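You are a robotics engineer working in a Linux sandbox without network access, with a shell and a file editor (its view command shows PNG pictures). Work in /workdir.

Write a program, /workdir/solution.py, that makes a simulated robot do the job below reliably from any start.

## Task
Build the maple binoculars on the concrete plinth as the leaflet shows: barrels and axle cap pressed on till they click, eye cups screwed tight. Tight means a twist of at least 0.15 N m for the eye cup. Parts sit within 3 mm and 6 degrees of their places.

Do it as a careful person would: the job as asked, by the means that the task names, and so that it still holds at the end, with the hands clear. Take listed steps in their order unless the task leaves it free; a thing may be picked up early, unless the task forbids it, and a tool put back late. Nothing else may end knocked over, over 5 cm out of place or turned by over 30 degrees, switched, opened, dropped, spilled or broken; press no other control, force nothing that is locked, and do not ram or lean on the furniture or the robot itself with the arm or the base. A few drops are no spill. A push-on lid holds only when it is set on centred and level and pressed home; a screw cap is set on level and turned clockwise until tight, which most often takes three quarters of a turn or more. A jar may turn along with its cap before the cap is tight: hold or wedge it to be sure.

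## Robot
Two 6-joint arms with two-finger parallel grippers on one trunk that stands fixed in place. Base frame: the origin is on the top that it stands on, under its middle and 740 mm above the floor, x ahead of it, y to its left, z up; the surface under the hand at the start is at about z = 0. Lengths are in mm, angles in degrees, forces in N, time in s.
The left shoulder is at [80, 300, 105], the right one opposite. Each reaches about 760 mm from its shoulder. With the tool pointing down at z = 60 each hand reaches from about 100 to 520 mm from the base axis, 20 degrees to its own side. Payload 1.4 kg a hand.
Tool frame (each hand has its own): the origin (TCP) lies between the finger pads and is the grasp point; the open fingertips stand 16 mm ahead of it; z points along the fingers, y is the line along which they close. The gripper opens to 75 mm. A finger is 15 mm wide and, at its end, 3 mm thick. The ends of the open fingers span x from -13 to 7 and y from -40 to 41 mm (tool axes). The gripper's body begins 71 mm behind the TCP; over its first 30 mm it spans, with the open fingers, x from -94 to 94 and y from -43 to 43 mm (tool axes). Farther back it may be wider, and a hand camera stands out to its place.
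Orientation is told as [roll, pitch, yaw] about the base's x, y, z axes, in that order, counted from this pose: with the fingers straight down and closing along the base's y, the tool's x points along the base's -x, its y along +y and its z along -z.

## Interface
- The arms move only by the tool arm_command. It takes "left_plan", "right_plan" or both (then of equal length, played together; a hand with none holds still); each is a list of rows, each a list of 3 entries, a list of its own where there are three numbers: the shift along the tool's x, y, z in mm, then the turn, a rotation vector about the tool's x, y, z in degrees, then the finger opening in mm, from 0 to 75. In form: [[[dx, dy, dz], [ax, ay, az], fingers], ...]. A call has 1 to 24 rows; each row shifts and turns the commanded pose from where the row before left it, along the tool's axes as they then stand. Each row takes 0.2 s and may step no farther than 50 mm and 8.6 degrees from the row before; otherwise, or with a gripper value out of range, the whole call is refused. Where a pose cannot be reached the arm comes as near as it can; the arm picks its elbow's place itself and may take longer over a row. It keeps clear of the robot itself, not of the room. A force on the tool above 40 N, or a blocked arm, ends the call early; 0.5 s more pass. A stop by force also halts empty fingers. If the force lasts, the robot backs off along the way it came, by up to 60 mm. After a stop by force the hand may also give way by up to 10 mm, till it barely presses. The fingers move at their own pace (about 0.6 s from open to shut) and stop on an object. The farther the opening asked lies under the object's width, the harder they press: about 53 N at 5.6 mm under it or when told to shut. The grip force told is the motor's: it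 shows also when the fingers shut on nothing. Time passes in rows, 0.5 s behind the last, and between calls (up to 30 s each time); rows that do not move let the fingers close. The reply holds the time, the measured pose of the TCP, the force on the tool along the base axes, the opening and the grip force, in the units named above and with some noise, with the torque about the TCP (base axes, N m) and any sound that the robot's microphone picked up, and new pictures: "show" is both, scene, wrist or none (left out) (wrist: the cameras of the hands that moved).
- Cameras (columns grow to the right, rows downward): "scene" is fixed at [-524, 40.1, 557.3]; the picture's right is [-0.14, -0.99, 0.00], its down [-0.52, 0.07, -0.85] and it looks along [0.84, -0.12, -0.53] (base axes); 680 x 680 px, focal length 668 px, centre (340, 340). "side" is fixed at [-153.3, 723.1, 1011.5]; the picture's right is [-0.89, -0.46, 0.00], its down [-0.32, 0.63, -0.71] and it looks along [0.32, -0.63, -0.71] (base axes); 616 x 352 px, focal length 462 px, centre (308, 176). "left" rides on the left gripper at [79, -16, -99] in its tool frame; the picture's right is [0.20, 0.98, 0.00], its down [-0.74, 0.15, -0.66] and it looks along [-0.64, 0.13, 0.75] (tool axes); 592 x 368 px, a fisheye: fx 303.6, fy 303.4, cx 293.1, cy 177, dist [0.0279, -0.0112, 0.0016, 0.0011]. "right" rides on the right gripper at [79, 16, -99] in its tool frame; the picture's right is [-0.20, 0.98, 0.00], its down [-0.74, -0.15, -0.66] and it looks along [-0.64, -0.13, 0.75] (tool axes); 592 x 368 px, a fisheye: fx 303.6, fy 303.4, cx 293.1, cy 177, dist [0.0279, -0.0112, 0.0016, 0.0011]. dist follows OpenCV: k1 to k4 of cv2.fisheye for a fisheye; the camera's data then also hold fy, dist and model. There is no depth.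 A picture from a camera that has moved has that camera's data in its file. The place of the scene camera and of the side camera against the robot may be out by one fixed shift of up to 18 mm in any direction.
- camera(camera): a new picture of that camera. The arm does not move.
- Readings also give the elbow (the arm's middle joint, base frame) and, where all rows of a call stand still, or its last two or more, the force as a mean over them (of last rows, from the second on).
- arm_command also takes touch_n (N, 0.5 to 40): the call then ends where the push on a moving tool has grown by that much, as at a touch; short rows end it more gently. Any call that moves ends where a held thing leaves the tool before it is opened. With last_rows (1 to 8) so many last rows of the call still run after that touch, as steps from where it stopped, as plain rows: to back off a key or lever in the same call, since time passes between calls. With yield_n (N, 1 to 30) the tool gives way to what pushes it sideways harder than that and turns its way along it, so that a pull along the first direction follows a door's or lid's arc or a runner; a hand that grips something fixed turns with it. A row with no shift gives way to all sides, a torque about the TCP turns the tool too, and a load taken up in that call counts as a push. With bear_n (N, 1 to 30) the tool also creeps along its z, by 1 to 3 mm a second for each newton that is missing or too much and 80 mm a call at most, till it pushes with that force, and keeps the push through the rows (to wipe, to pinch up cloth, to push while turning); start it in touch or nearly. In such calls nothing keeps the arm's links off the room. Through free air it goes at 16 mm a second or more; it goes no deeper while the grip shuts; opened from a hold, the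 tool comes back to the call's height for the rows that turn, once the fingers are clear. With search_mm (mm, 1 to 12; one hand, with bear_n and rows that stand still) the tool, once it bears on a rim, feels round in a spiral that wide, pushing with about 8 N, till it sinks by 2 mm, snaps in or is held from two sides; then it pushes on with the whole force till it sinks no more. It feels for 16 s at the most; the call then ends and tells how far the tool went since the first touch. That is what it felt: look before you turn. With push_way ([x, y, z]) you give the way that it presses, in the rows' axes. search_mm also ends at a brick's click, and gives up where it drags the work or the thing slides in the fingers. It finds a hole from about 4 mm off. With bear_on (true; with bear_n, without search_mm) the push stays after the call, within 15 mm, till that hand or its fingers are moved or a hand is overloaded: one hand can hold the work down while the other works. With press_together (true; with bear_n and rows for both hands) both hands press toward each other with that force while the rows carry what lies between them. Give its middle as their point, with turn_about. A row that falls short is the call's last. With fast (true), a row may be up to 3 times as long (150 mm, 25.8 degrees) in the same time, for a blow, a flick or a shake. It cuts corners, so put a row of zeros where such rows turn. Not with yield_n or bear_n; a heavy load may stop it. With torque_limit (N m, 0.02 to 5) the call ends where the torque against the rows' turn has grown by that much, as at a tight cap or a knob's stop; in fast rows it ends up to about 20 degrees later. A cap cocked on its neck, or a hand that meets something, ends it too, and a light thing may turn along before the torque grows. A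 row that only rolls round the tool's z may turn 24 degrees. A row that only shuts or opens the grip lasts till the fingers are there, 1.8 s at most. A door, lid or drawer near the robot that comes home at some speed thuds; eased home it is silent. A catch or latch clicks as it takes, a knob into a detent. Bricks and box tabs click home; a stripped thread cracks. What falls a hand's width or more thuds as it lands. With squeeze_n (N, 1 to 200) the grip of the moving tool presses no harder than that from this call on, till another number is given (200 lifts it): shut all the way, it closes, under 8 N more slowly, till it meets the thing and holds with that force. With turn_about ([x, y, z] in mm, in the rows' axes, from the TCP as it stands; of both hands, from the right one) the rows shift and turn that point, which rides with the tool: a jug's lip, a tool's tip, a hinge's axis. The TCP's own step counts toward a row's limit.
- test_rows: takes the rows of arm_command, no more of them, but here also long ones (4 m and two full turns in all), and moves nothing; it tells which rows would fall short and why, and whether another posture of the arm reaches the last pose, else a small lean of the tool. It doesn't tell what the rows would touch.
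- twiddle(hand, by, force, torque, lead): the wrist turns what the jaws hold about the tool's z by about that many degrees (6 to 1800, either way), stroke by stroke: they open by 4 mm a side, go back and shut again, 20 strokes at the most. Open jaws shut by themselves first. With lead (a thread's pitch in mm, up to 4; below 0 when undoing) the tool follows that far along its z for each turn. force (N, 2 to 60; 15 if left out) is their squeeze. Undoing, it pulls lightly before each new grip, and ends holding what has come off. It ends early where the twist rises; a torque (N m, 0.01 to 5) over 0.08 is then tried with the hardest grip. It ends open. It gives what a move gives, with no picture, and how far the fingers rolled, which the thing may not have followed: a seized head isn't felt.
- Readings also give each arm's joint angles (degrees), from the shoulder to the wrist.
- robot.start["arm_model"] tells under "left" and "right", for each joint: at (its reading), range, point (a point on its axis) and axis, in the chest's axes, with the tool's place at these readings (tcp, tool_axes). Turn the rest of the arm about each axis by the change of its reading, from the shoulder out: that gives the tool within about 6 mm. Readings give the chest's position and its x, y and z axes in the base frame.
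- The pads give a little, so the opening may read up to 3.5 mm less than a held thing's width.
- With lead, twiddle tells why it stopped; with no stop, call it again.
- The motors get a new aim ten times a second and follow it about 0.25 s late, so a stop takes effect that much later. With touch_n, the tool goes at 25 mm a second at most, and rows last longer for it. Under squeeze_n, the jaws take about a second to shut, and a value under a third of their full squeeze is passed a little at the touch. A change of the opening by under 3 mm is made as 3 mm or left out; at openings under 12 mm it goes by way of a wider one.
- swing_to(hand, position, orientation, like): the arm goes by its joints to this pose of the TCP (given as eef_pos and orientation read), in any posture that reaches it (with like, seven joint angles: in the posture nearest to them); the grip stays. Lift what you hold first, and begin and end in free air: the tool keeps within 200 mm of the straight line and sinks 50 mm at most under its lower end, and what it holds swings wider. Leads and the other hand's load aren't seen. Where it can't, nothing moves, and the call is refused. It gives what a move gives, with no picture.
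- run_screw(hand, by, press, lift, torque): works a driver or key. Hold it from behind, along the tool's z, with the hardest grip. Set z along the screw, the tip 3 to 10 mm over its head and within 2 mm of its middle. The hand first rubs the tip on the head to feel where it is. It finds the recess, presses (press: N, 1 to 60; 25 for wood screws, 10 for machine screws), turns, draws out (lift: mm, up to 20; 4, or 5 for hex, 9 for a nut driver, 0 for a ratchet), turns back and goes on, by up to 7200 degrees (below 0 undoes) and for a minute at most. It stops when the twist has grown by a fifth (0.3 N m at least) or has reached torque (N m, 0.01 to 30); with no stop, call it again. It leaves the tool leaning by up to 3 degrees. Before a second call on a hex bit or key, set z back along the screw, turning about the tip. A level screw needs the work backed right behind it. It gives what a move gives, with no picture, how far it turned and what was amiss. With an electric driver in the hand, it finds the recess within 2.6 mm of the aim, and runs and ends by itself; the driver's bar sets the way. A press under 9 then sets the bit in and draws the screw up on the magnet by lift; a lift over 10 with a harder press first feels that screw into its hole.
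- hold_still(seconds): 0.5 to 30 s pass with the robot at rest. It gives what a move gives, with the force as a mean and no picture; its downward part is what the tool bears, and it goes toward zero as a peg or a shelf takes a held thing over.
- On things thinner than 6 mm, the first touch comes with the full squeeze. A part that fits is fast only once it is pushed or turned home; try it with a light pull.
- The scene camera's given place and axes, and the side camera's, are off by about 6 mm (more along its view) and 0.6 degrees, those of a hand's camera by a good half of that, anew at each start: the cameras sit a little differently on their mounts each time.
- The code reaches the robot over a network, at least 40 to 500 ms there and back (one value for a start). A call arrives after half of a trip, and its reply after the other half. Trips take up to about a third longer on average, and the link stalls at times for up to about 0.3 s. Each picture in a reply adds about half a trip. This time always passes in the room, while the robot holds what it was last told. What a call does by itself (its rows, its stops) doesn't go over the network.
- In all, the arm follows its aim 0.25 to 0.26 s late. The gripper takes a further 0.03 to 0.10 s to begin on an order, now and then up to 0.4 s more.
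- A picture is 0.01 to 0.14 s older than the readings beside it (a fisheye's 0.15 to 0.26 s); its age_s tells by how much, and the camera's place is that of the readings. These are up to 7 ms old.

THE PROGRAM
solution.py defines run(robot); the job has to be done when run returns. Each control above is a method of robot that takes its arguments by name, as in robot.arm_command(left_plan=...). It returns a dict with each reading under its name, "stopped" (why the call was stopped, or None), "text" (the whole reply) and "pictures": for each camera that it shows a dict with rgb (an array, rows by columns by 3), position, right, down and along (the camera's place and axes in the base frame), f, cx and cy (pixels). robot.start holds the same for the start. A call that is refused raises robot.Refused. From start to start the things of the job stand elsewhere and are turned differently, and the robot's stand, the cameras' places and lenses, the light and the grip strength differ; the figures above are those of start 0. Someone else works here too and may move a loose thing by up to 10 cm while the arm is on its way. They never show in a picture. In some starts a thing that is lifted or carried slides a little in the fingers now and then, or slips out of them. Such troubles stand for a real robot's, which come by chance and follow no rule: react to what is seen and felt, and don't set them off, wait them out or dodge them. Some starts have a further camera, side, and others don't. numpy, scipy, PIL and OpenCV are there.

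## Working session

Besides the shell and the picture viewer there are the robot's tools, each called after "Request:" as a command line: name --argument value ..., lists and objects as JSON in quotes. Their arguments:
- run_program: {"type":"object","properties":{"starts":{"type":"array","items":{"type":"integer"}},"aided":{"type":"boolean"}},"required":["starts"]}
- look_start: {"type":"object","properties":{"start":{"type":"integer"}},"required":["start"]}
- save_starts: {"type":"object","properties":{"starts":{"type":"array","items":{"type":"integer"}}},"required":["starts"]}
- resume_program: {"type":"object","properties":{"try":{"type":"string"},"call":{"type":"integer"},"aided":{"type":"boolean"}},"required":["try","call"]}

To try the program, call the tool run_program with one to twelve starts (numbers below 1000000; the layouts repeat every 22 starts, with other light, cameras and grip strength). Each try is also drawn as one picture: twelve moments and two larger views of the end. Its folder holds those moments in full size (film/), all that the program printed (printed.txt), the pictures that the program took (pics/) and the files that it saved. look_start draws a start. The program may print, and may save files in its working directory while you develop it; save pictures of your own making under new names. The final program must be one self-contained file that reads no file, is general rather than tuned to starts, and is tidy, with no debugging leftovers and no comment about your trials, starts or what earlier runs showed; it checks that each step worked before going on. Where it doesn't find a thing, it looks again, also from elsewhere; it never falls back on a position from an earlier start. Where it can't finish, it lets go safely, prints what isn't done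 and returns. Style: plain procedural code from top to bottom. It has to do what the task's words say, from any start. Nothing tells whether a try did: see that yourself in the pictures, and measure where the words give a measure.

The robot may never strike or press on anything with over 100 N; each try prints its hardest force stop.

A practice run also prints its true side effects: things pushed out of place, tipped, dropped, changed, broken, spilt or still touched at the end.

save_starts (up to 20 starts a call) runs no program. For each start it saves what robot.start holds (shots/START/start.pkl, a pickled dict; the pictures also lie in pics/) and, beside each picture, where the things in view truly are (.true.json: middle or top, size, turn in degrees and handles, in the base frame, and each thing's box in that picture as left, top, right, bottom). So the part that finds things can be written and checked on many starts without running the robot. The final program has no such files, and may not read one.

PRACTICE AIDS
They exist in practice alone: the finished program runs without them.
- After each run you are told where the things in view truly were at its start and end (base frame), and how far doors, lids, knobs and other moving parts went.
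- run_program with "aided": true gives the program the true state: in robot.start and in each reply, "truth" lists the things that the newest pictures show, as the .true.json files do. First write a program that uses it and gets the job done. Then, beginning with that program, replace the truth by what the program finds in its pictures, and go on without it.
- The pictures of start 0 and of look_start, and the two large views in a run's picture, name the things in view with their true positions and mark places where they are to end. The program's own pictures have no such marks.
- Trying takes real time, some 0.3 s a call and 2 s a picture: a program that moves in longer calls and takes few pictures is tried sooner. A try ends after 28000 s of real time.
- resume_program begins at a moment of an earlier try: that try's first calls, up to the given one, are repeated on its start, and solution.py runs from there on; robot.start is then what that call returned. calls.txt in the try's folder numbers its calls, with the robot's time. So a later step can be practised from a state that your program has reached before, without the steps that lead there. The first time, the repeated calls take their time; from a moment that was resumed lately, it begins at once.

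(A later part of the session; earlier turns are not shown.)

View /workdir/v/sc0.png

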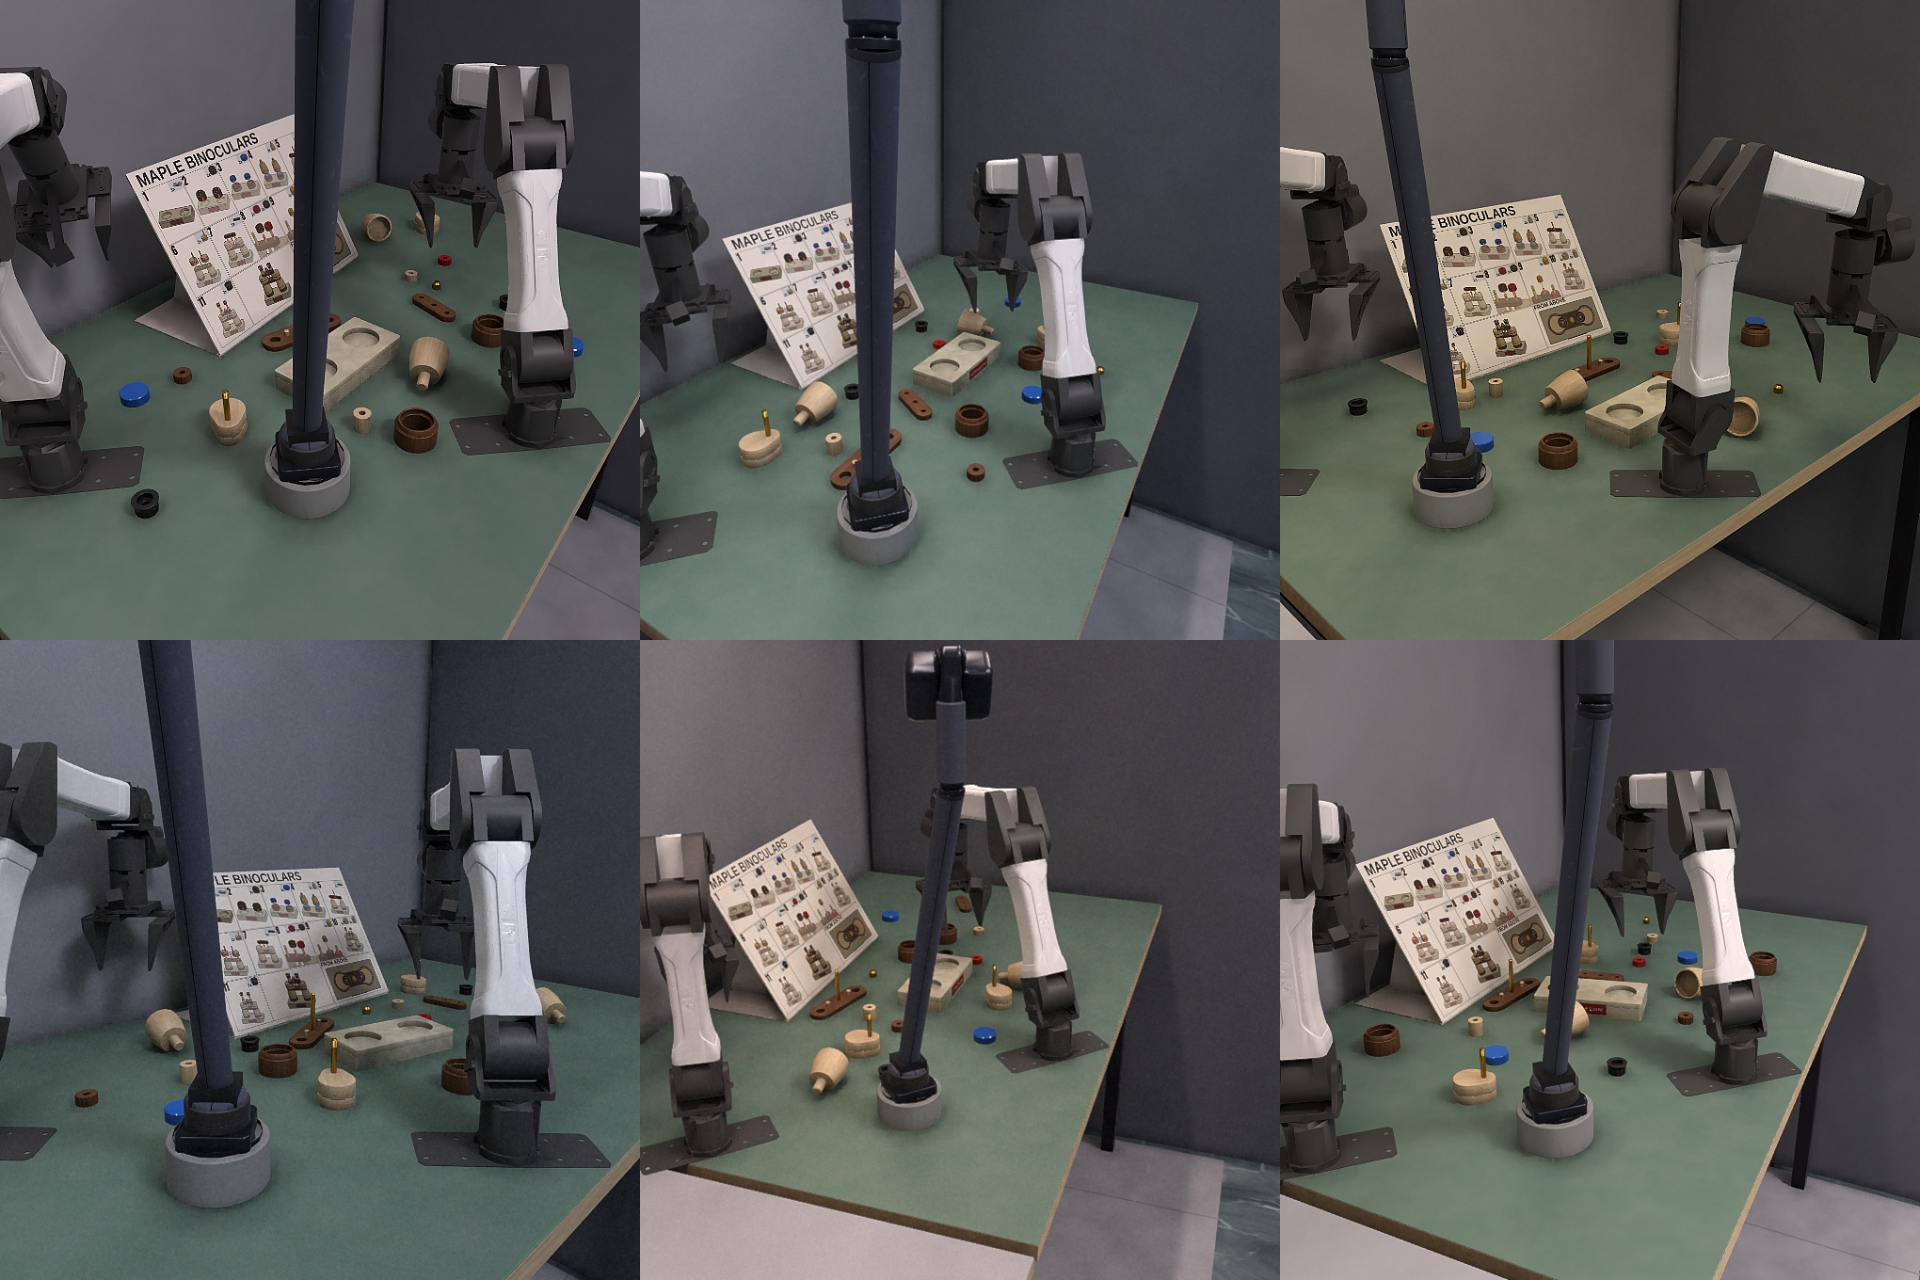

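View /workdir/v/sc1.png

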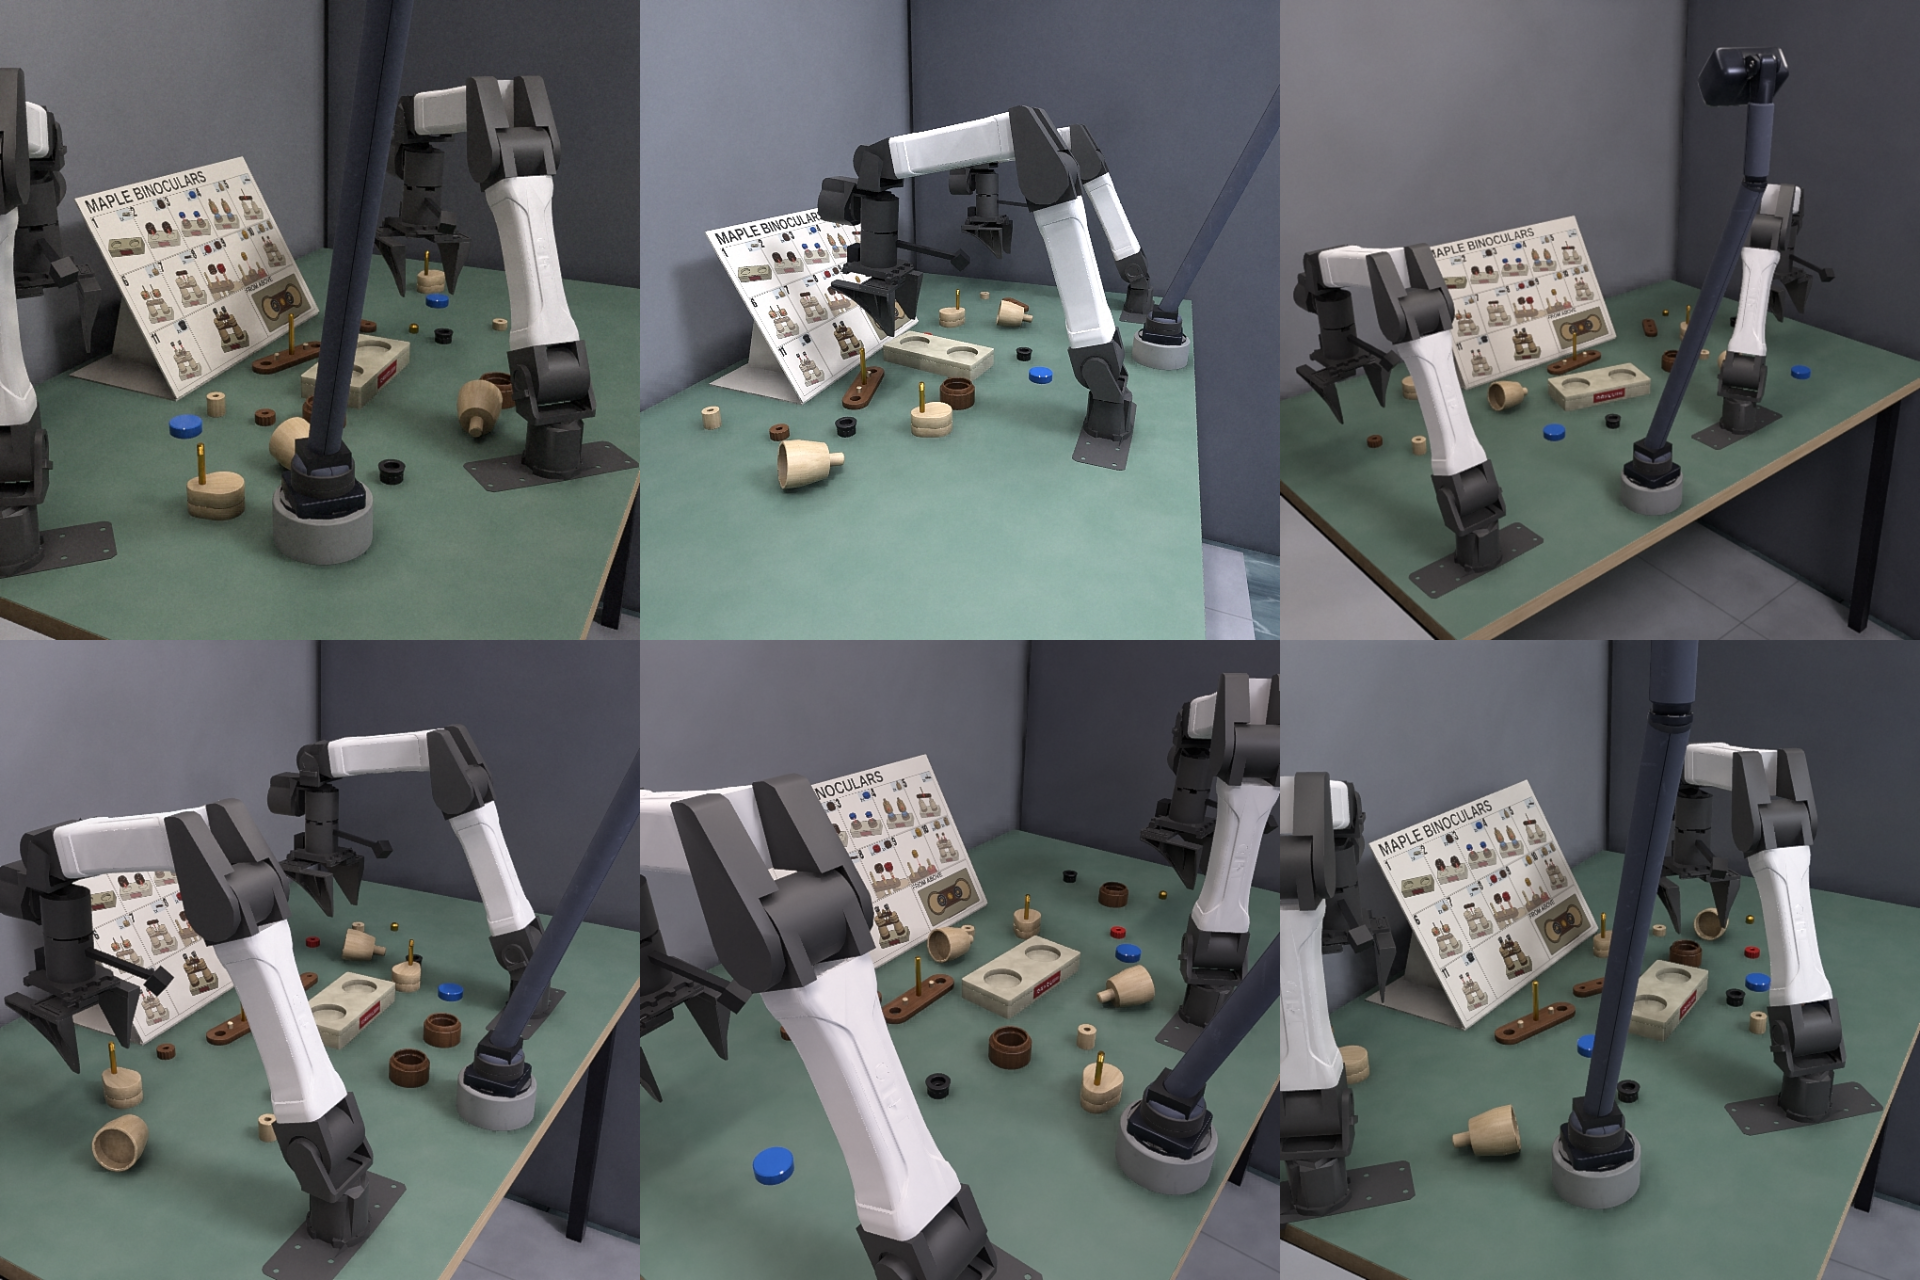

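```bash
cd /workdir; cat > mp.py <<'E'
import json,glob,sys,pickle,cv2,numpy as np
tiles=[]
col={'concrete plinth':(150,150,150),'axle bridge':(0,60,140),'eyepiece yoke':(0,90,180),'lens hood':(20,40,90),'objective lens':(255,60,0),'prism housing':(0,200,220),'long eyepiece':(120,200,120),'short eyepiece':(0,200,0),'dioptre ring':(0,0,255),'focus ring':(200,0,200),'maple barrel':(100,160,220),'eye cup':(0,0,0)}
for s in range(22):
    th={}
    for f in sorted(glob.glob(f'shots/{s}/pics/*.true.json')):
        for t in json.load(open(f))['things']:
            th[(t['name'],tuple(t['centre']))]=t
    d=pickle.load(open(f'shots/{s}/start.pkl','rb'))
    im=np.full((300,400,3),255,np.uint8)
    P=lambda x,y:(int((560-y)*0.32),int((860-x)*0.32))
    for y in(300,-300):
        cv2.circle(im,P(60,y),10,(0,0,0),1);cv2.circle(im,P(60,y),int(500*.32),(200,200,200),1);cv2.circle(im,P(60,y),int(600*.32),(220,220,220),1)
    cv2.circle(im,P(0,0),15,(0,0,0),1)
    for (n,c),t in th.items():
        L,W=t['size'][:2]
        if n=='maple barrel': L=75
        a=np.radians(t['yaw']);u=np.array([np.cos(a),np.sin(a)]);v=np.array([-u[1],u[0]])
        if L==W: cv2.circle(im,P(*c[:2]),int(L*.16)+1,col[n],-1)
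        else: cv2.fillPoly(im,[np.array([P(*(np.array(c[:2])+i*u*L/2+j*v*W/2)) for i,j in((1,1),(1,-1),(-1,-1),(-1,1))])],col[n])
    cv2.putText(im,str(s),(5,20),0,0.7,(0,0,0),2);cv2.rectangle(im,(0,0),(399,299),(0,0,0))
    tiles.append(im)
    pl=[t for t in th.values() if t['name']=='concrete plinth'][0]
    print(s,pl['centre'][:2],pl['yaw'],'L',d['left_eef_pos'],d['left_orientation'],'R',d['right_eef_pos'],d['right_orientation'],sorted(set(tuple(t['size']) for t in th.values()))==sorted(set(tuple(t['size']) for t in th.values())), {t['name']:t['tilt'] for t in th.values() if t['tilt']})
while len(tiles)%4: tiles.append(tiles[0]*0)
cv2.imwrite('v/map.png',np.vstack([np.hstack(tiles[i:i+4]) for i in range(0,len(tiles),4)]))
E
python3 mp.py
```

```text
0 [227.0, -72.0] 133.0 L [311.0, 293.6, 180.4] [-1.4, -29.7, 0.6] R [400.6, -292.8, 124.1] [1.1, 0.0, -0.3] True {'maple barrel': 101}
1 [375.0, -214.0] -47.0 L [299.3, 242.1, 130.0] [-1.0, 0.3, -0.3] R [400.5, -292.5, 122.0] [1.0, 0.3, -0.4] True {'maple barrel': 101}
2 [259.0, -258.0] 140.0 L [301.0, 241.3, 131.7] [-1.2, -0.1, -0.4] R [169.3, -531.5, 122.7] [1.2, 1.1, -1.0] True {'maple barrel': 101}
3 [358.0, -205.0] 122.0 L [388.8, 218.4, 134.5] [-1.1, 0.1, -0.5] R [399.4, -292.8, 122.6] [0.9, 0.4, -0.5] True {'maple barrel': 101}
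4 [376.0, -221.0] -45.0 L [300.4, 241.6, 123.4] [-1.0, 0.0, -0.3] R [398.9, -292.8, 122.2] [0.9, 0.7, -0.5] True {'maple barrel': 101}
5 [359.0, -176.0] -121.0 L [300.7, 241.3, 119.5] [-1.3, -0.1, -0.6] R [400.2, -292.0, 122.2] [1.2, 0.3, -0.5] True {'maple barrel': 101}
6 [372.0, -174.0] -44.0 L [300.4, 240.7, 125.5] [-1.3, 0.0, -0.4] R [400.2, -291.9, 122.7] [1.1, 0.3, -0.3] True {'maple barrel': 101}
7 [386.0, 168.0] -8.0 L [396.9, 291.2, 124.9] [-1.3, 0.3, 0.4] R [400.4, -293.6, 122.2] [0.9, 0.4, -0.6] True {'maple barrel': 101}
8 [338.0, -200.0] -107.0 L [398.3, 291.7, 114.8] [-1.2, 0.0, 0.3] R [187.8, -628.7, 116.3] [0.3, 0.3, -1.1] True {'maple barrel': 101}
9 [298.0, -125.0] -88.0 L [398.5, 292.7, 115.6] [-0.9, 0.0, 0.2] R [399.2, -291.7, 122.7] [1.3, 0.5, -0.4] True {'maple barrel': 101}
10 [317.0, -218.0] -94.0 L [399.6, 291.9, 115.1] [-1.3, -0.2, 0.5] R [172.5, -530.4, 121.9] [1.2, 1.2, -1.0] True {'maple barrel': 101}
11 [363.0, -217.0] -43.0 L [299.5, 241.0, 119.5] [-1.3, 0.1, -0.6] R [399.5, -292.3, 122.2] [1.2, 0.5, -0.6] True {'maple barrel': 101}
12 [365.0, -215.0] -45.0 L [301.2, 241.1, 123.6] [-1.2, -0.3, -0.4] R [400.1, -291.6, 122.6] [1.2, 0.3, -0.3] True {'maple barrel': 101}
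13 [319.0, -222.0] 85.0 L [300.9, 241.2, 135.4] [-1.3, 0.1, -0.4] R [399.3, -293.0, 122.0] [1.1, 0.6, -0.3] True {'maple barrel': 101}
14 [375.0, -205.0] -40.0 L [300.1, 241.4, 126.2] [-1.3, 0.1, -0.5] R [162.8, -533.7, 122.1] [1.2, 1.1, -0.9] True {'maple barrel': 101}
15 [265.0, -117.0] -44.0 L [310.5, 293.0, 180.0] [-1.5, -29.6, 0.6] R [400.0, -291.9, 121.8] [1.3, 0.4, -0.5] True {'maple barrel': 101}
16 [218.0, -153.0] -23.0 L [399.7, 292.7, 114.7] [-1.1, -0.1, 0.6] R [400.3, -292.0, 122.4] [1.2, 0.3, -0.2] True {'maple barrel': 101}
17 [388.0, -239.0] -48.0 L [301.8, 241.4, 143.9] [-1.1, 0.0, -0.3] R [400.8, -293.6, 122.6] [0.9, 0.2, -0.4] True {'maple barrel': 101}
18 [257.0, -93.0] 28.0 L [400.0, 292.0, 115.0] [-1.0, -0.2, 0.5] R [399.9, -292.9, 121.7] [1.0, 0.4, -0.4] True {'maple barrel': 101}
19 [413.0, -288.0] -45.0 L [301.2, 240.8, 135.7] [-1.2, 0.0, -0.4] R [401.0, -292.5, 122.4] [1.3, 0.3, -0.6] True {'maple barrel': 101}
20 [365.0, -215.0] -45.0 L [300.9, 241.8, 117.3] [-1.2, -0.3, -0.4] R [399.5, -292.0, 122.8] [1.3, 0.5, -0.3] True {'maple barrel': 101}
21 [374.0, -213.0] -44.0 L [300.7, 240.9, 125.4] [-1.3, 0.0, -0.4] R [182.0, -527.4, 122.5] [0.8, 1.0, -0.9] True {'maple barrel': 101}
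```

View /workdir/v/map.png

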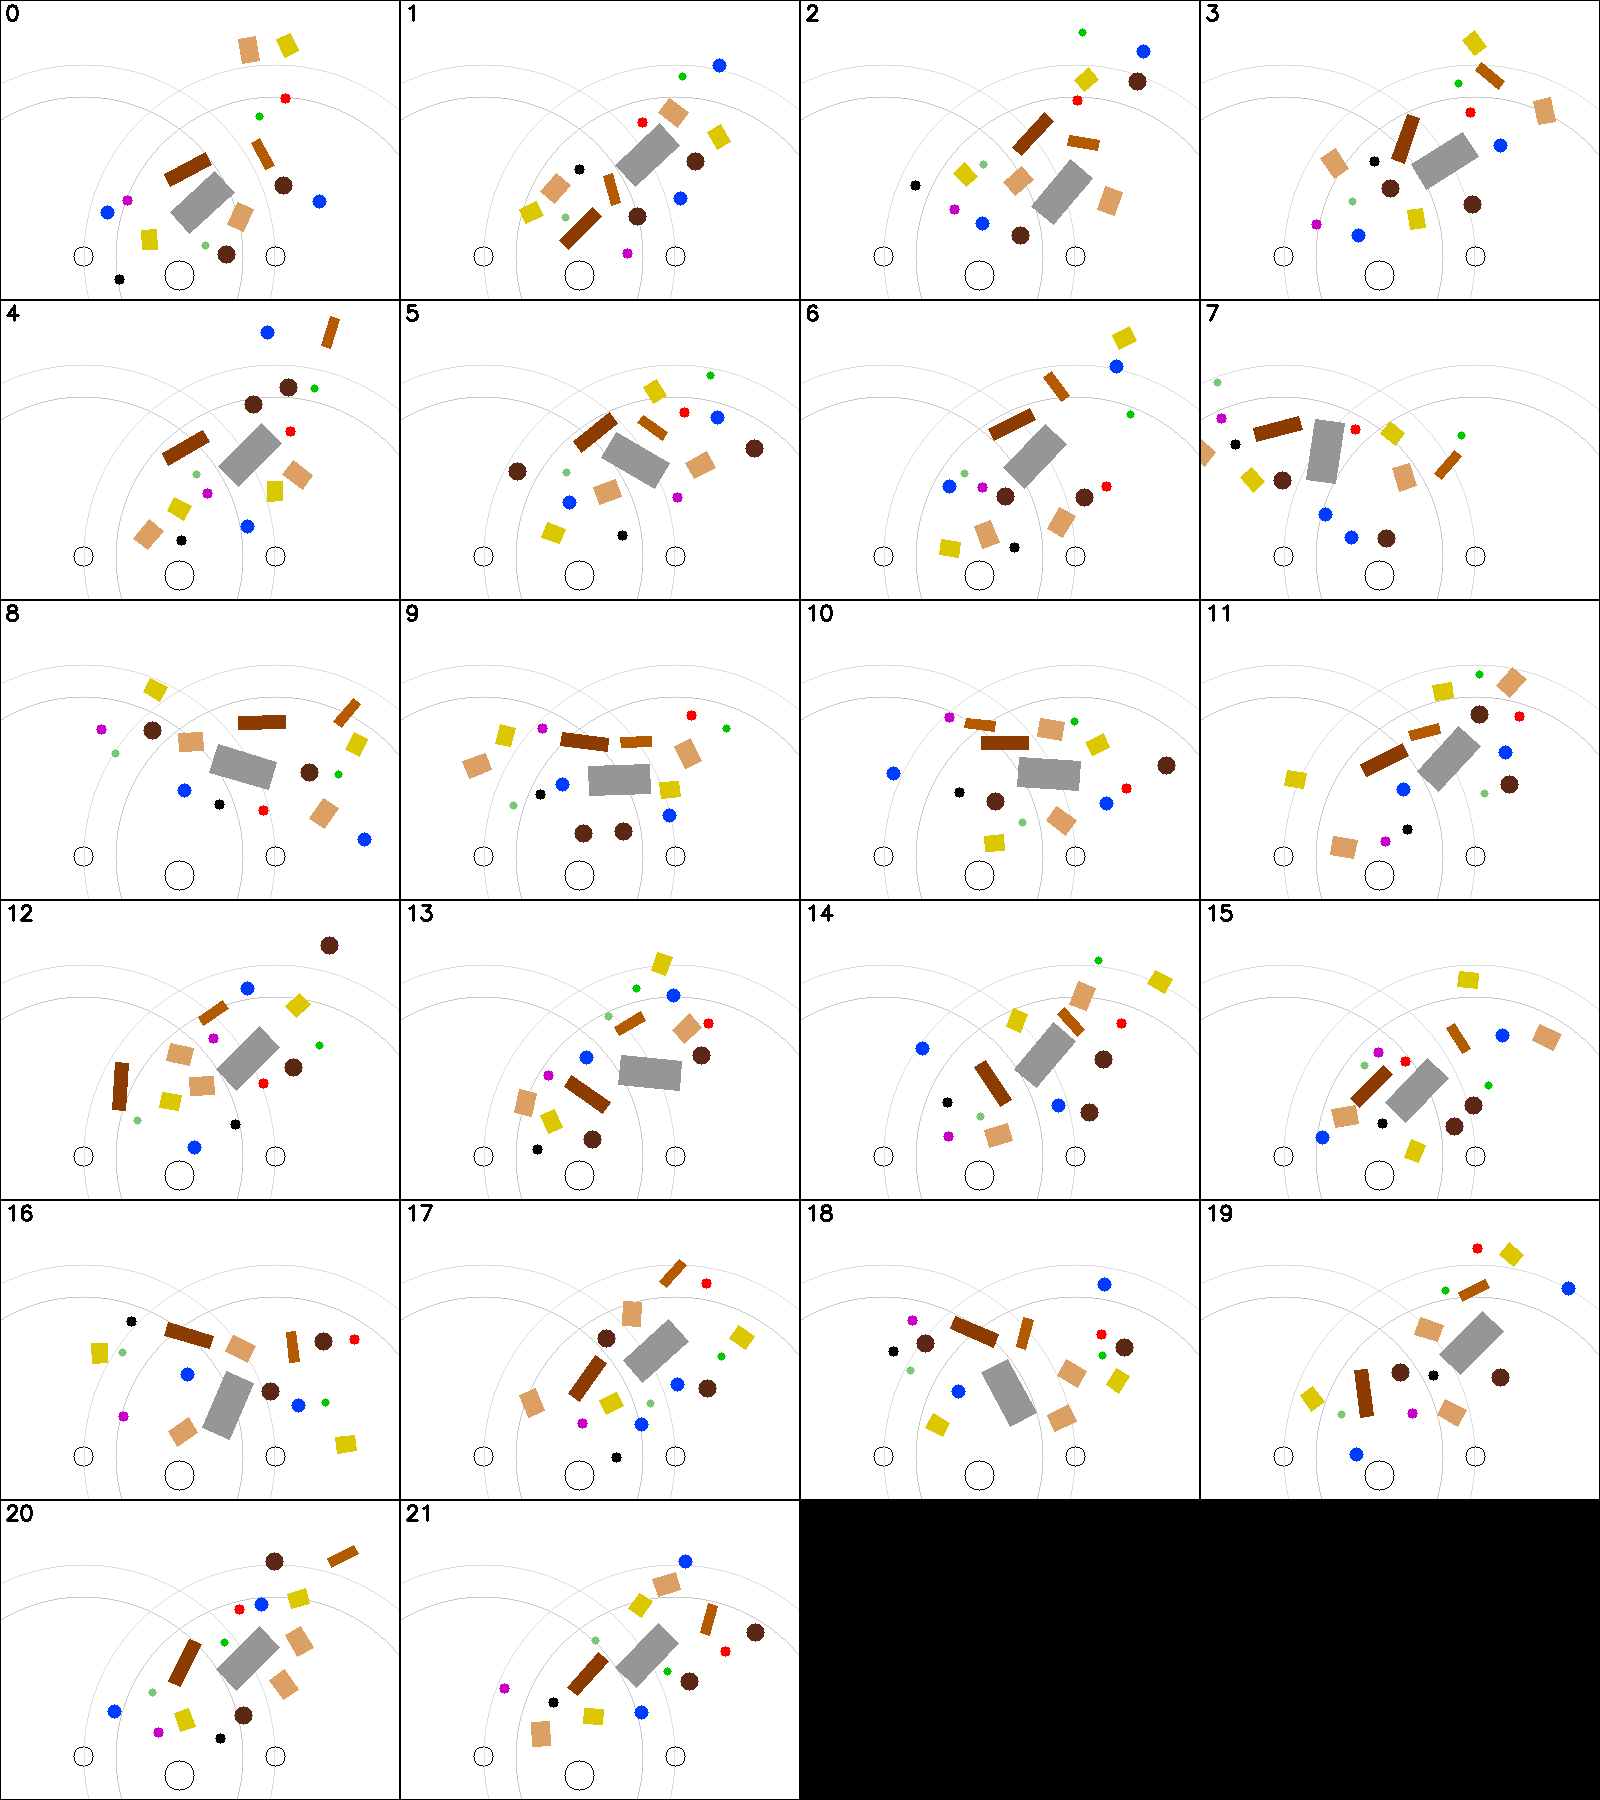

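```bash
cd /workdir; cat > kin0.py <<'E'
import pickle,numpy as np
from scipy.spatial.transform import Rotation as Rot
np.set_printoptions(precision=3,suppress=True,linewidth=150)
for s in (0,1,2):
  d=pickle.load(open(f'shots/{s}/start.pkl','rb'))
  for h in ('left','right'):
    m=d['arm_model'][h]
    P=np.array(m['point']);A=np.array(m['axis']);at=np.array(m['at']);tcp=np.array(m['tcp']);T=np.array(m['tool_axes']).T
    # undo to zero
    for j in range(7):
        if j==2: continue
        R=Rot.from_rotvec(-np.radians(at[j])*A[j]/np.linalg.norm(A[j])).as_matrix()
        p=P[j].copy()
        for k in range(j+1,7):
            P[k]=R@(P[k]-p)+p;A[k]=R@A[k]
        tcp=R@(tcp-p)+p;T=R@T
    if s==0 or h=='right': print(s,h,'\n',np.hstack([P,A]),'\n',tcp,'\n',T)
d=pickle.load(open(f'shots/0/start.pkl','rb'))
c=d['pictures']['scene']
def ray(u,v): return c['along']+(u-c['cx'])/c['f']*c['right']+(v-c['cy'])/c['f']*c['down']
for uv in((235,376),(381,272),(143,341),(186,316)):
    r=ray(*uv);print(c['position']-r*c['position'][2]/r[2])
for z in (150,180,200,220,250):
    r=ray(135,184);print(z,c['position']-r*(c['position'][2]-z)/r[2])
E
python3 kin0.py
```

```text
0 left 
 [[ 60.    300.    -40.9     0.      0.     -1.   ]
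 [ 80.002 299.965  -0.     -0.      1.      0.   ]
 [ 80.002 299.965  -0.      0.      0.      0.   ]
 [ 79.983 300.01  264.025  -0.      1.     -0.   ]
 [ 19.956 299.942 509.043  -0.      1.     -0.   ]
 [-19.498 299.976 583.093  -1.     -0.      0.   ]
 [ 19.998 264.729 583.148  -0.      1.     -0.   ]] 
 [ 64.007 133.662 583.091] 
 [[ 1.  0.  0.]
 [ 0.  0. -1.]
 [-0.  1.  0.]]
0 right 
 [[  60.    -300.     -40.9      0.       0.       1.   ]
 [  80.001 -300.016    0.      -0.       1.       0.   ]
 [  80.001 -300.016    0.       0.       0.       0.   ]
 [  79.923 -299.949  264.052   -0.       1.       0.   ]
 [  19.951 -299.995  509.101   -0.       1.      -0.   ]
 [ -19.526 -300.028  583.115    1.       0.       0.   ]
 [  19.981 -264.735  583.146   -0.       1.      -0.   ]] 
 [  63.898 -133.711  583.06 ] 
 [[ 1.  0. -0.]
 [ 0. -0.  1.]
 [ 0. -1. -0.]]
1 right 
 [[  60.    -300.     -40.9      0.       0.       1.   ]
 [  80.002 -299.927    0.      -0.       1.       0.   ]
 [  80.002 -299.927    0.       0.       0.       0.   ]
 [  79.938 -299.927  263.987   -0.       1.      -0.   ]
 [  19.854 -299.999  509.054   -0.       1.      -0.   ]
 [ -19.671 -300.048  583.082    1.       0.       0.   ]
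 [  19.874 -264.773  583.033   -0.       1.      -0.   ]] 
 [  63.893 -133.752  583.018] 
 [[ 1.  0. -0.]
 [ 0. -0.  1.]
 [ 0. -1. -0.]]
2 right 
 [[  60.    -300.     -40.9      0.       0.       1.   ]
 [  80.052 -299.972    0.      -0.       1.       0.   ]
 [  80.052 -299.972    0.       0.       0.       0.   ]
 [  79.997 -299.964  264.012   -0.       1.       0.   ]
 [  20.026 -299.959  509.042   -0.       1.      -0.   ]
 [ -19.44  -300.023  582.969    1.       0.      -0.   ]
 [  19.968 -264.704  582.937   -0.       1.       0.   ]] 
 [  64.015 -133.704  582.869] 
 [[ 1. -0. -0.]
 [ 0. -0.  1.]
 [-0. -1.  0.]]
[291.914  81.207   0.   ]
[ 602.896 -195.766    0.   ]
[409.986 225.038   0.   ]
[482.032 162.057   0.   ]
150 [731.203 251.538 150.   ]
180 [638.75  235.965 180.   ]
200 [577.115 225.582 200.   ]
220 [515.479 215.2   220.   ]
250 [423.026 199.626 250.   ]
```

```bash
cd /workdir; cat > solution.py <<'E'
import numpy as np, os, time, pickle
from scipy.spatial.transform import Rotation as Rot
np.set_printoptions(precision=1,suppress=True,linewidth=170)
R0=np.diag([-1.,1,-1])
def rpy(o): return Rot.from_euler('xyz',o,degrees=True).as_matrix()@R0
def torpy(R): return Rot.from_matrix(R@R0).as_euler('xyz',degrees=True)
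def run(robot):
    print(os.getcwd(),os.cpu_count(),os.path.exists('/workdir/kin0.py'),time.ctime())
    r=robot.start
    h='right'
    cp=np.array(r[h+'_eef_pos']);cR=rpy(r[h+'_orientation'])
    def move(p,R,show=None):
        nonlocal cp,cR,r
        rv=Rot.from_matrix(cR.T@R).as_rotvec(degrees=True)
        n=int(max(np.linalg.norm(p-cp)/40,np.linalg.norm(rv)/8,0))+1
        rows=[];Rk=cR.copy()
        for k in range(n):
            rows.append([list(Rk.T@(p-cp)/n),list(rv/n),75]);Rk=Rk@Rot.from_rotvec(rv/n,degrees=True).as_matrix()
        t=time.time()
        r=robot.arm_command(right_plan=rows,**({'show':show} if show else {}))
        cp,cR=np.array(p,float),R
        print('cmd',cp,torpy(cR),'got',np.array(r[h+'_eef_pos'])-cp,np.array(r[h+'_orientation'])-torpy(cR),r['stopped'],r['right_force'],r['clock'],'%.2f'%(time.time()-t))
    move(cp+[0,0,80],cR)
    print(r['text']);print([k for k in r])
    for i in range(3): move(cp,cR)
    e=np.array([.747,-.665,0]);nh=np.array([-.665,-.747,0]);a=np.radians(35)
    up=-nh*np.sin(a)+np.array([0,0,np.cos(a)]);n=nh*np.cos(a)+np.array([0,0,np.sin(a)])
    o=np.array([292,81,0.])
    R=rpy([0,-14,48+9])
    for v,us in((240,(330,210,90)),(150,(90,210,330)),(75,(330,210,110))):
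        for u in us:
            p=o+e*u+up*v+n*(75 if v>100 else 90)
            move(p,R)
            t=time.time();r2=robot.camera(camera='right');print('pic %.2f'%(time.time()-t),r2['clock'],[k for k in r2])
    print(r2['text'])
    print(robot.test_rows(right_plan=[[[-300,0,0],[0,0,0],75]])['text'])
E
```

```text
(no output)
```

Request:
run_program --starts '[0]'

```text
start 0: the program crashed; ended at 5 s after 6 calls; force stops 0; side effects: none; picture: runs/003_start0/film.png
truly, at the start (base frame, mm): concrete plinth middle [227.0, -72.0, 16.0], turned 133.0 degrees; axle bridge middle [331.0, -27.0, 37.0], turned 118.0 degrees; eyepiece yoke middle [378.0, -261.0, 6.0], turned 28.0 degrees; lens hood middle [64.0, -147.0, 17.0], turned 147.0 degrees; objective lens middle [195.0, 225.0, 8.0], turned -170.0 degrees; prism housing middle [111.0, 93.0, 39.0], turned 2.0 degrees; lens hood middle [280.0, -325.0, 17.0], turned -99.0 degrees; objective lens middle [231.0, -438.0, 8.0], turned 91.0 degrees; prism housing middle [718.0, -339.0, 39.0], turned -155.0 degrees; long eyepiece middle [94.0, -82.0, 13.0], turned 119.0 degrees; short eyepiece middle [495.0, -250.0, 7.0], turned 10.0 degrees; dioptre ring middle [553.0, -333.0, 6.0], turned -95.0 degrees; focus ring middle [233.0, 161.0, 7.0], turned 14.0 degrees; maple barrel middle [181.0, -192.0, 24.0], turned 156.0 degrees; eye cup middle [-13.0, 186.0, 9.0], turned -147.0 degrees; maple barrel middle [703.0, -218.0, 24.0], turned 10.0 degrees
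truly, at the end (base frame, mm): concrete plinth middle [227.0, -72.0, 16.0], turned 133.0 degrees; axle bridge middle [331.0, -27.0, 37.0], turned 118.0 degrees; eyepiece yoke middle [378.0, -261.0, 6.0], turned 28.0 degrees; lens hood middle [64.0, -147.0, 17.0], turned 147.0 degrees; objective lens middle [195.0, 225.0, 8.0], turned -170.0 degrees; prism housing middle [111.0, 93.0, 39.0], turned 2.0 degrees; lens hood middle [280.0, -325.0, 17.0], turned -99.0 degrees; objective lens middle [231.0, -438.0, 8.0], turned 91.0 degrees; prism housing middle [718.0, -339.0, 39.0], turned -155.0 degrees; long eyepiece middle [94.0, -82.0, 13.0], turned 119.0 degrees; short eyepiece middle [495.0, -250.0, 7.0], turned 10.0 degrees; dioptre ring middle [553.0, -333.0, 6.0], turned -95.0 degrees; focus ring middle [233.0, 161.0, 7.0], turned 14.0 degrees; maple barrel middle [181.0, -192.0, 24.0], turned 156.0 degrees; eye cup middle [-13.0, 186.0, 9.0], turned -147.0 degrees; maple barrel middle [703.0, -218.0, 24.0], turned 10.0 degrees
 2026
cmd [ 400.6 -292.8  204.1] [ 1.1  0.  -0.3] got [  4.8   1.  -50. ] [-0.  -2.3  0. ] None [-7.7, -0.2, -4.9] 1.0 0.47
clock: 1.0
left_eef_pos: [311.0, 293.4, 180.5]
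left_orientation: [-1.5, -29.7, 0.5]
left_force: [-0.3, 0.1, 0.2]
left_wrist_torque: [0.01, -0.02, -0.03]
left_gripper_width: 75.0
left_grip_force: 0.1
left_joint angles: [0.8, -21.1, 0.0, 111.2, 60.1, 89.2, 1.2]
left_elbow: [-15.1, 301.0, 351.1]
right_eef_pos: [405.4, -291.8, 154.1]
right_orientation: [1.1, -2.3, -0.3]
right_force: [-7.7, -0.2, -4.9]
right_wrist_torque: [0.01, -0.21, 0.01]
right_gripper_width: 75.0
right_grip_force: 0.0
right_joint angles: [0.7, 25.3, 0.0, 66.6, 85.8, 88.9, 1.0]
right_elbow: [193.0, -297.9, 344.1]
right hand out of reach, approached as far as the arm can: row 2 (row 2: joint 4 at its end (1 is at the shoulder); short by 25.0 mm and 0.0 degrees)
right joints allow a turn about the tool's z of: [120.0, -120.0]
chest position: [0.0, 0.1, 105.1]
chest axes: [[1.0, 0.0, 0.0], [0.0, 1.0, 0.0], [0.0, 0.0, 1.0]]
['stopped', 'text', 'clock', 'left_eef_pos', 'left_orientation', 'left_force', 'left_wrist_torque', 'left_gripper_width', 'left_grip_force', 'left_joint angles', 'left_elbow', 'right_eef_pos', 'right_orientation', 'right_force', 'right_wrist_torque', 'right_gripper_width', 'right_grip_force', 'right_joint angles', 'right_elbow', 'right hand out of reach, approached as far as the arm can', "right joints allow a turn about the tool's z of", 'chest position', 'chest axes', 'pictures']
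cmd [ 400.6 -292.8  204.1] [ 1.1  0.  -0.3] got [  4.8   1.  -50. ] [-0.  -2.3  0. ] None [-8.4, -0.8, -4.6] 1.9 0.36
cmd [ 400.6 -292.8  204.1] [ 1.1  0.  -0.3] got [  4.9   1.  -50. ] [-0.  -2.3  0. ] None [-8.2, -1.1, -3.8] 2.8 0.34
cmd [ 400.6 -292.8  204.1] [ 1.1  0.  -0.3] got [  4.9   1.  -50. ] [-0.  -2.3  0. ] None [-8.2, -1.4, -5.1] 3.6 0.45
cmd [589.2 -81.5 239.6] [  0. -14.  57.] got [-176.4 -204.1  -84. ] [  1.2  10.6 -56.3] None [-10.0, -0.5, -5.1] 4.5 0.40
Traceback (most recent call last):
  File "solution.py", line 34, in run
    t=time.time();r2=robot.camera(camera='right');print('pic %.2f'%(time.time()-t),r2['clock'],[k for k in r2])
                                                                                   ~~^^^^^^^^^
KeyError: 'clock'
```

```bash
cd /workdir; ls runs runs/003_start0; head -3 runs/003_start0/printed.txt; cat runs/003_start0/calls.txt | cut -c1-200
```

```text
runs:
003_start0

runs/003_start0:
calls.txt
film
film.png
pics
printed.txt
solution.py
/workdir/runs/003_start0 2 True Fri Dec 25 08:52:21 2026
cmd [ 400.6 -292.8  204.1] [ 1.1  0.  -0.3] got [  4.8   1.  -50. ] [-0.  -2.3  0. ] None [-7.7, -0.2, -4.9] 1.0 0.47
clock: 1.0
1 1.0 s arm_command
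2 1.9 s arm_command
3 2.8 s arm_command
4 3.6 s arm_command
5 4.5 s arm_command
6 4.7 s camera
```

```bash
mkdir -p /workdir/dev; cd /workdir; cat > dev/k.py <<'E'
import numpy as np, pickle, time, cv2
from scipy.spatial.transform import Rotation as Rot
np.set_printoptions(precision=1,suppress=True,linewidth=190)
R0=np.diag([-1.,1,-1])
def rpy(o): return Rot.from_euler('xyz',o,degrees=True).as_matrix()@R0
def torpy(R): return Rot.from_matrix(R@R0).as_euler('xyz',degrees=True)
def rv(v): return Rot.from_rotvec(v,degrees=True).as_matrix()
def torv(R): return Rot.from_matrix(R).as_rotvec(degrees=True)
def Rz(a): return rv([0,0,a])
def Ry(a): return rv([0,a,0])
def Rx(a): return rv([a,0,0])
BASE={'right':np.array([60,-300.,0]),'left':np.array([60,300.,0])}
SG={'right':1,'left':-1}
TO=np.array([44,0,166.3])
L1=264.;L2=np.hypot(60,245.05);A2=np.degrees(np.arctan2(60,245.05))
def lim(h):
    return (np.array([-148 if h=='right' else -173,-88,2,-88,-88,-118.]),np.array([173 if h=='right' else 148,118,175,88,88,118.]))
def jq(h,j):
    s=SG[h];return np.array([s*j[0],j[1],j[3],j[4],s*(j[5]-90),s*j[6]])
def qj(h,q):
    s=SG[h];return [s*q[0],q[1],0.,q[2],q[3],s*q[4]+90,s*q[5]]
def fk(h,q,pts=False):
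    R=Rz(q[0]);p2=BASE[h]+R@[20,0,105.1]
    R=R@Ry(q[1]);p3=p2+R@[0,0,264]
    R=R@Ry(q[2]);p4=p3+R@[-60,0,245.05]
    R=R@Ry(q[3]);p5=p4+R@[0,0,74]
    R=R@Rx(q[4])@Rz(q[5])
    if pts: return p2,p3,p4,p5,p5+R@TO,R
    return p5+R@TO,R
def ik(h,p,R):
    W=p-R@TO-BASE[h]
    a1=np.degrees(np.arctan2(W[1],W[0]))
    M=Rz(-a1)@R
    P=np.degrees(np.arctan2(M[0,2],M[2,2]))%360
    a5=np.degrees(np.arcsin(-np.clip(M[1,2],-1,1)));a6=np.degrees(np.arctan2(M[1,0],M[1,1]))
    r=np.hypot(W[0],W[1])-20-74*np.sin(np.radians(P));z=W[2]-105.1-74*np.cos(np.radians(P))
    d=np.hypot(r,z);c=(d*d-L1*L1-L2*L2)/(2*L1*L2)
    if abs(c)>1: return None
    e=np.arccos(c)
    q2=np.degrees(np.arctan2(r,z)-np.arctan2(L2*np.sin(e),L1+L2*c));q3=np.degrees(e)+A2
    return np.array([a1,q2,q3,P-q2-q3,a5,a6])
def margin(h,p,R):
    q=ik(h,p,R)
    if q is None: return -99
    lo,hi=lim(h);lo[2]=A2+8
    return min((q-lo).min(),(hi-q).min())
class Arm:
    def __init__(s,robot,h,log):
        s.robot=robot;s.h=h;s.r=robot.start;s.log=log;s.p,s.R=s.meas();s.g=75;s.v=True
    def meas(s): return np.array(s.r[s.h+'_eef_pos']),rpy(s.r[s.h+'_orientation'])
    def q(s): return jq(s.h,s.r[s.h+'_joint angles'])
    def play(s,poses,g=None,**kw):
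        if g is not None: s.g=g
        for i in range(0,len(poses),24):
            rows=[]
            for p,R in poses[i:i+24]:
                rows.append([[float(x) for x in s.R.T@(p-s.p)],[float(x) for x in torv(s.R.T@R)],s.g]);s.p,s.R=p,R
            k=dict(kw)
            if i+24<len(poses): k.pop('show',None)
            s.r=s.robot.arm_command(**{s.h+'_plan':rows},**k)
            s.log.append(dict(h=s.h,p=s.p,R=s.R,kw=k,rows=rows,r=s.r))
        p,R=s.meas()
        ex=[l for l in s.r['text'].split('\n') if not l.startswith(('left_','right_','clock','chest','right joints','left joints'))]
        if s.v: print('%.1f'%s.r['clock'],s.h[0],'cmd',s.p,torpy(s.R),'err',p-s.p,torv(R@s.R.T),'F',s.r[s.h+'_force'],'w',s.r[s.h+'_gripper_width'],s.r[s.h+'_grip_force'],s.r['stopped'] or '',*ex)
        return s.r
    def line(s,p,R=None,g=None,step=40,still=0,**kw):
        R=s.R if R is None else R;p=np.array(p,float)
        v=torv(s.R.T@R);n=int(max(np.linalg.norm(p-s.p)/step,np.linalg.norm(v)/8))+1
        return s.play([(s.p+(p-s.p)*k/n,s.R@rv(v*k/n)) for k in range(1,n+1)]+[(p,R)]*still,g,**kw)
    def joint(s,p,R,g=None,still=0,**kw):
        p=np.array(p,float)
        q0=ik(s.h,s.p,s.R);q1=ik(s.h,p,R)
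        assert margin(s.h,p,R)>0,(p,q1)
        n=1
        while True:
            P=[fk(s.h,q0+(q1-q0)*k/n) for k in range(n+1)]
            if all(np.linalg.norm(a[0]-b[0])<45 and np.linalg.norm(torv(a[1].T@b[1]))<8 for a,b in zip(P,P[1:])): break
            n+=1
        return s.play(P[1:]+[P[-1]]*still,g,**kw)
    def pic(s,cam=None):
        r=s.robot.camera(camera=cam or s.h);s.log.append(dict(h=s.h,p=s.p,R=s.R,pic=True,r=r,last=s.r));return r['pictures'][cam or s.h]
CAMP={'right':np.array([79,16,-99.]),'left':np.array([79,-16,-99.])}
CAMA={'right':np.array([-.64,-.13,.75]),'left':np.array([-.64,.13,.75])}
def lookat(h,t,along,dist,rolls=(0,)):
    along=np.array(along,float)/np.linalg.norm(along)
    a=CAMA[h]/np.linalg.norm(CAMA[h]);rt=np.array([-.2*SG[h],.98,0]);rt-=a*(rt@a);rt/=np.linalg.norm(rt)
    C=np.array([rt,np.cross(a,rt),a]).T
    x=np.cross([0,0,1],along);x/=np.linalg.norm(x)
    best=None
    for ro in rolls:
        R=np.array([x,np.cross(along,x),along]).T@Rz(ro)@C.T
        p=t-along*dist-R@CAMP[h];m=margin(h,p,R)
        if best is None or m>best[0]: best=(m,p,R)
    return best
E
cat > t.py <<'E'
import sys;sys.path.insert(0,'/workdir/dev')
from k import *
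d=pickle.load(open('shots/0/start.pkl','rb'))
for h in BASE:
    q=jq(h,d[h+'_joint angles']);p,R=fk(h,q);print(p,torpy(R),d[h+'_eef_pos'],d[h+'_orientation'],ik(h,p,R),q)
for tilt in (0,10,20,30,40,50):
    print('tilt',tilt)
    for ro in (0,90):
        print('  roll',ro,[ (r,max([z for z in range(0,500,2) if margin('right',np.array([60+r,-300,z]),rpy([0,-tilt,0])@Rz(ro))>2] or [-1])) for r in (100,150,200,250,300,350,400,450,500,550,600,650,700)])
E
python3 t.py
cat > solution.py <<'E'
import sys;sys.path.insert(0,'/workdir/dev')
from k import *
def run(robot):
    log=[];A=Arm(robot,'right',log)
    A.line(A.p+[0,0,25]);A.joint(A.p+[0,0,60],rpy([0,-30,0]))
    e=np.array([.747,-.665,0]);nh=np.array([-.665,-.747,0]);a=np.radians(35)
    up=-nh*np.sin(a)+np.array([0,0,np.cos(a)]);n=nh*np.cos(a)+np.array([0,0,np.sin(a)])
    o=np.array([292,81,0.])
    for v,us in((225,(340,260,170,80)),(135,(80,170,260,340)),(50,(340,220,100))):
        for u in us:
            al=-n
            if v<100: al=-n+[0,0,-.25]
            m,p,R=lookat('right',o+e*u+up*v+up*15,al,175)
            print(m)
            if m<2: continue
            A.joint(p,R,still=2)
            t=time.time();A.pic();print('pic %.2f'%(time.time()-t))
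    print(log[-1]['r']['text'])
    pickle.dump(log,open('log.pkl','wb'))
E
```

```text
[ 400.6 -292.5  124.3] [ 1.1  0.  -0.4] [400.6, -292.8, 124.1] [1.1, 0.0, -0.3] [ 0.6 25.4 73.6 81.  -1.1  1. ] [ 0.6 25.4 73.6 81.  -1.1  1. ]
[311.3 293.2 180.6] [ -1.5 -29.8   0.6] [311.0, 293.6, 180.4] [-1.4, -29.7, 0.6] [ -0.8 -21.1 111.2  60.1   0.8  -1.2] [ -0.8 -21.1 111.2  60.1   0.8  -1.2]
tilt 0
  roll 0 [(100, 140), (150, 160), (200, 170), (250, 170), (300, 160), (350, 138), (400, 104), (450, 44), (500, -1), (550, -1), (600, -1), (650, -1), (700, -1)]
  roll 90 [(100, 118), (150, 146), (200, 162), (250, 170), (300, 168), (350, 156), (400, 134), (450, 96), (500, 30), (550, -1), (600, -1), (650, -1), (700, -1)]
tilt 10
  roll 0 [(100, 158), (150, 186), (200, 204), (250, 210), (300, 206), (350, 192), (400, 166), (450, 124), (500, 40), (550, -1), (600, -1), (650, -1), (700, -1)]
  roll 90 [(100, 132), (150, 174), (200, 198), (250, 212), (300, 216), (350, 210), (400, 196), (450, 168), (500, 122), (550, 24), (600, -1), (650, -1), (700, -1)]
tilt 20
  roll 0 [(100, 182), (150, 218), (200, 240), (250, 250), (300, 252), (350, 242), (400, 224), (450, 190), (500, 130), (550, 22), (600, -1), (650, -1), (700, -1)]
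  roll 90 [(100, 142), (150, 204), (200, 238), (250, 256), (300, 266), (350, 264), (400, 254), (450, 232), (500, 196), (550, 128), (600, 0), (650, -1), (700, -1)]
tilt 30
  roll 0 [(100, 212), (150, 256), (200, 282), (250, 296), (300, 300), (350, 294), (400, 278), (450, 250), (500, 200), (550, 126), (600, 2), (650, -1), (700, -1)]
  roll 90 [(100, 122), (150, 236), (200, 282), (250, 306), (300, 318), (350, 320), (400, 312), (450, 292), (500, 260), (550, 204), (600, 122), (650, -1), (700, -1)]
tilt 40
  roll 0 [(100, 252), (150, 298), (200, 328), (250, 342), (300, 348), (350, 344), (400, 330), (450, 302), (500, 260), (550, 204), (600, 124), (650, -1), (700, -1)]
  roll 90 [(100, 62), (150, 260), (200, 330), (250, 358), (300, 372), (350, 374), (400, 368), (450, 350), (500, 316), (550, 268), (600, 206), (650, 112), (700, -1)]
tilt 50
  roll 0 [(100, 302), (150, 350), (200, 378), (250, 392), (300, 398), (350, 394), (400, 378), (450, 352), (500, 316), (550, 268), (600, 206), (650, 116), (700, -1)]
  roll 90 [(100, 46), (150, 256), (200, 382), (250, 414), (300, 428), (350, 428), (400, 420), (450, 400), (500, 368), (550, 328), (600, 276), (650, 202), (700, 80)]
```

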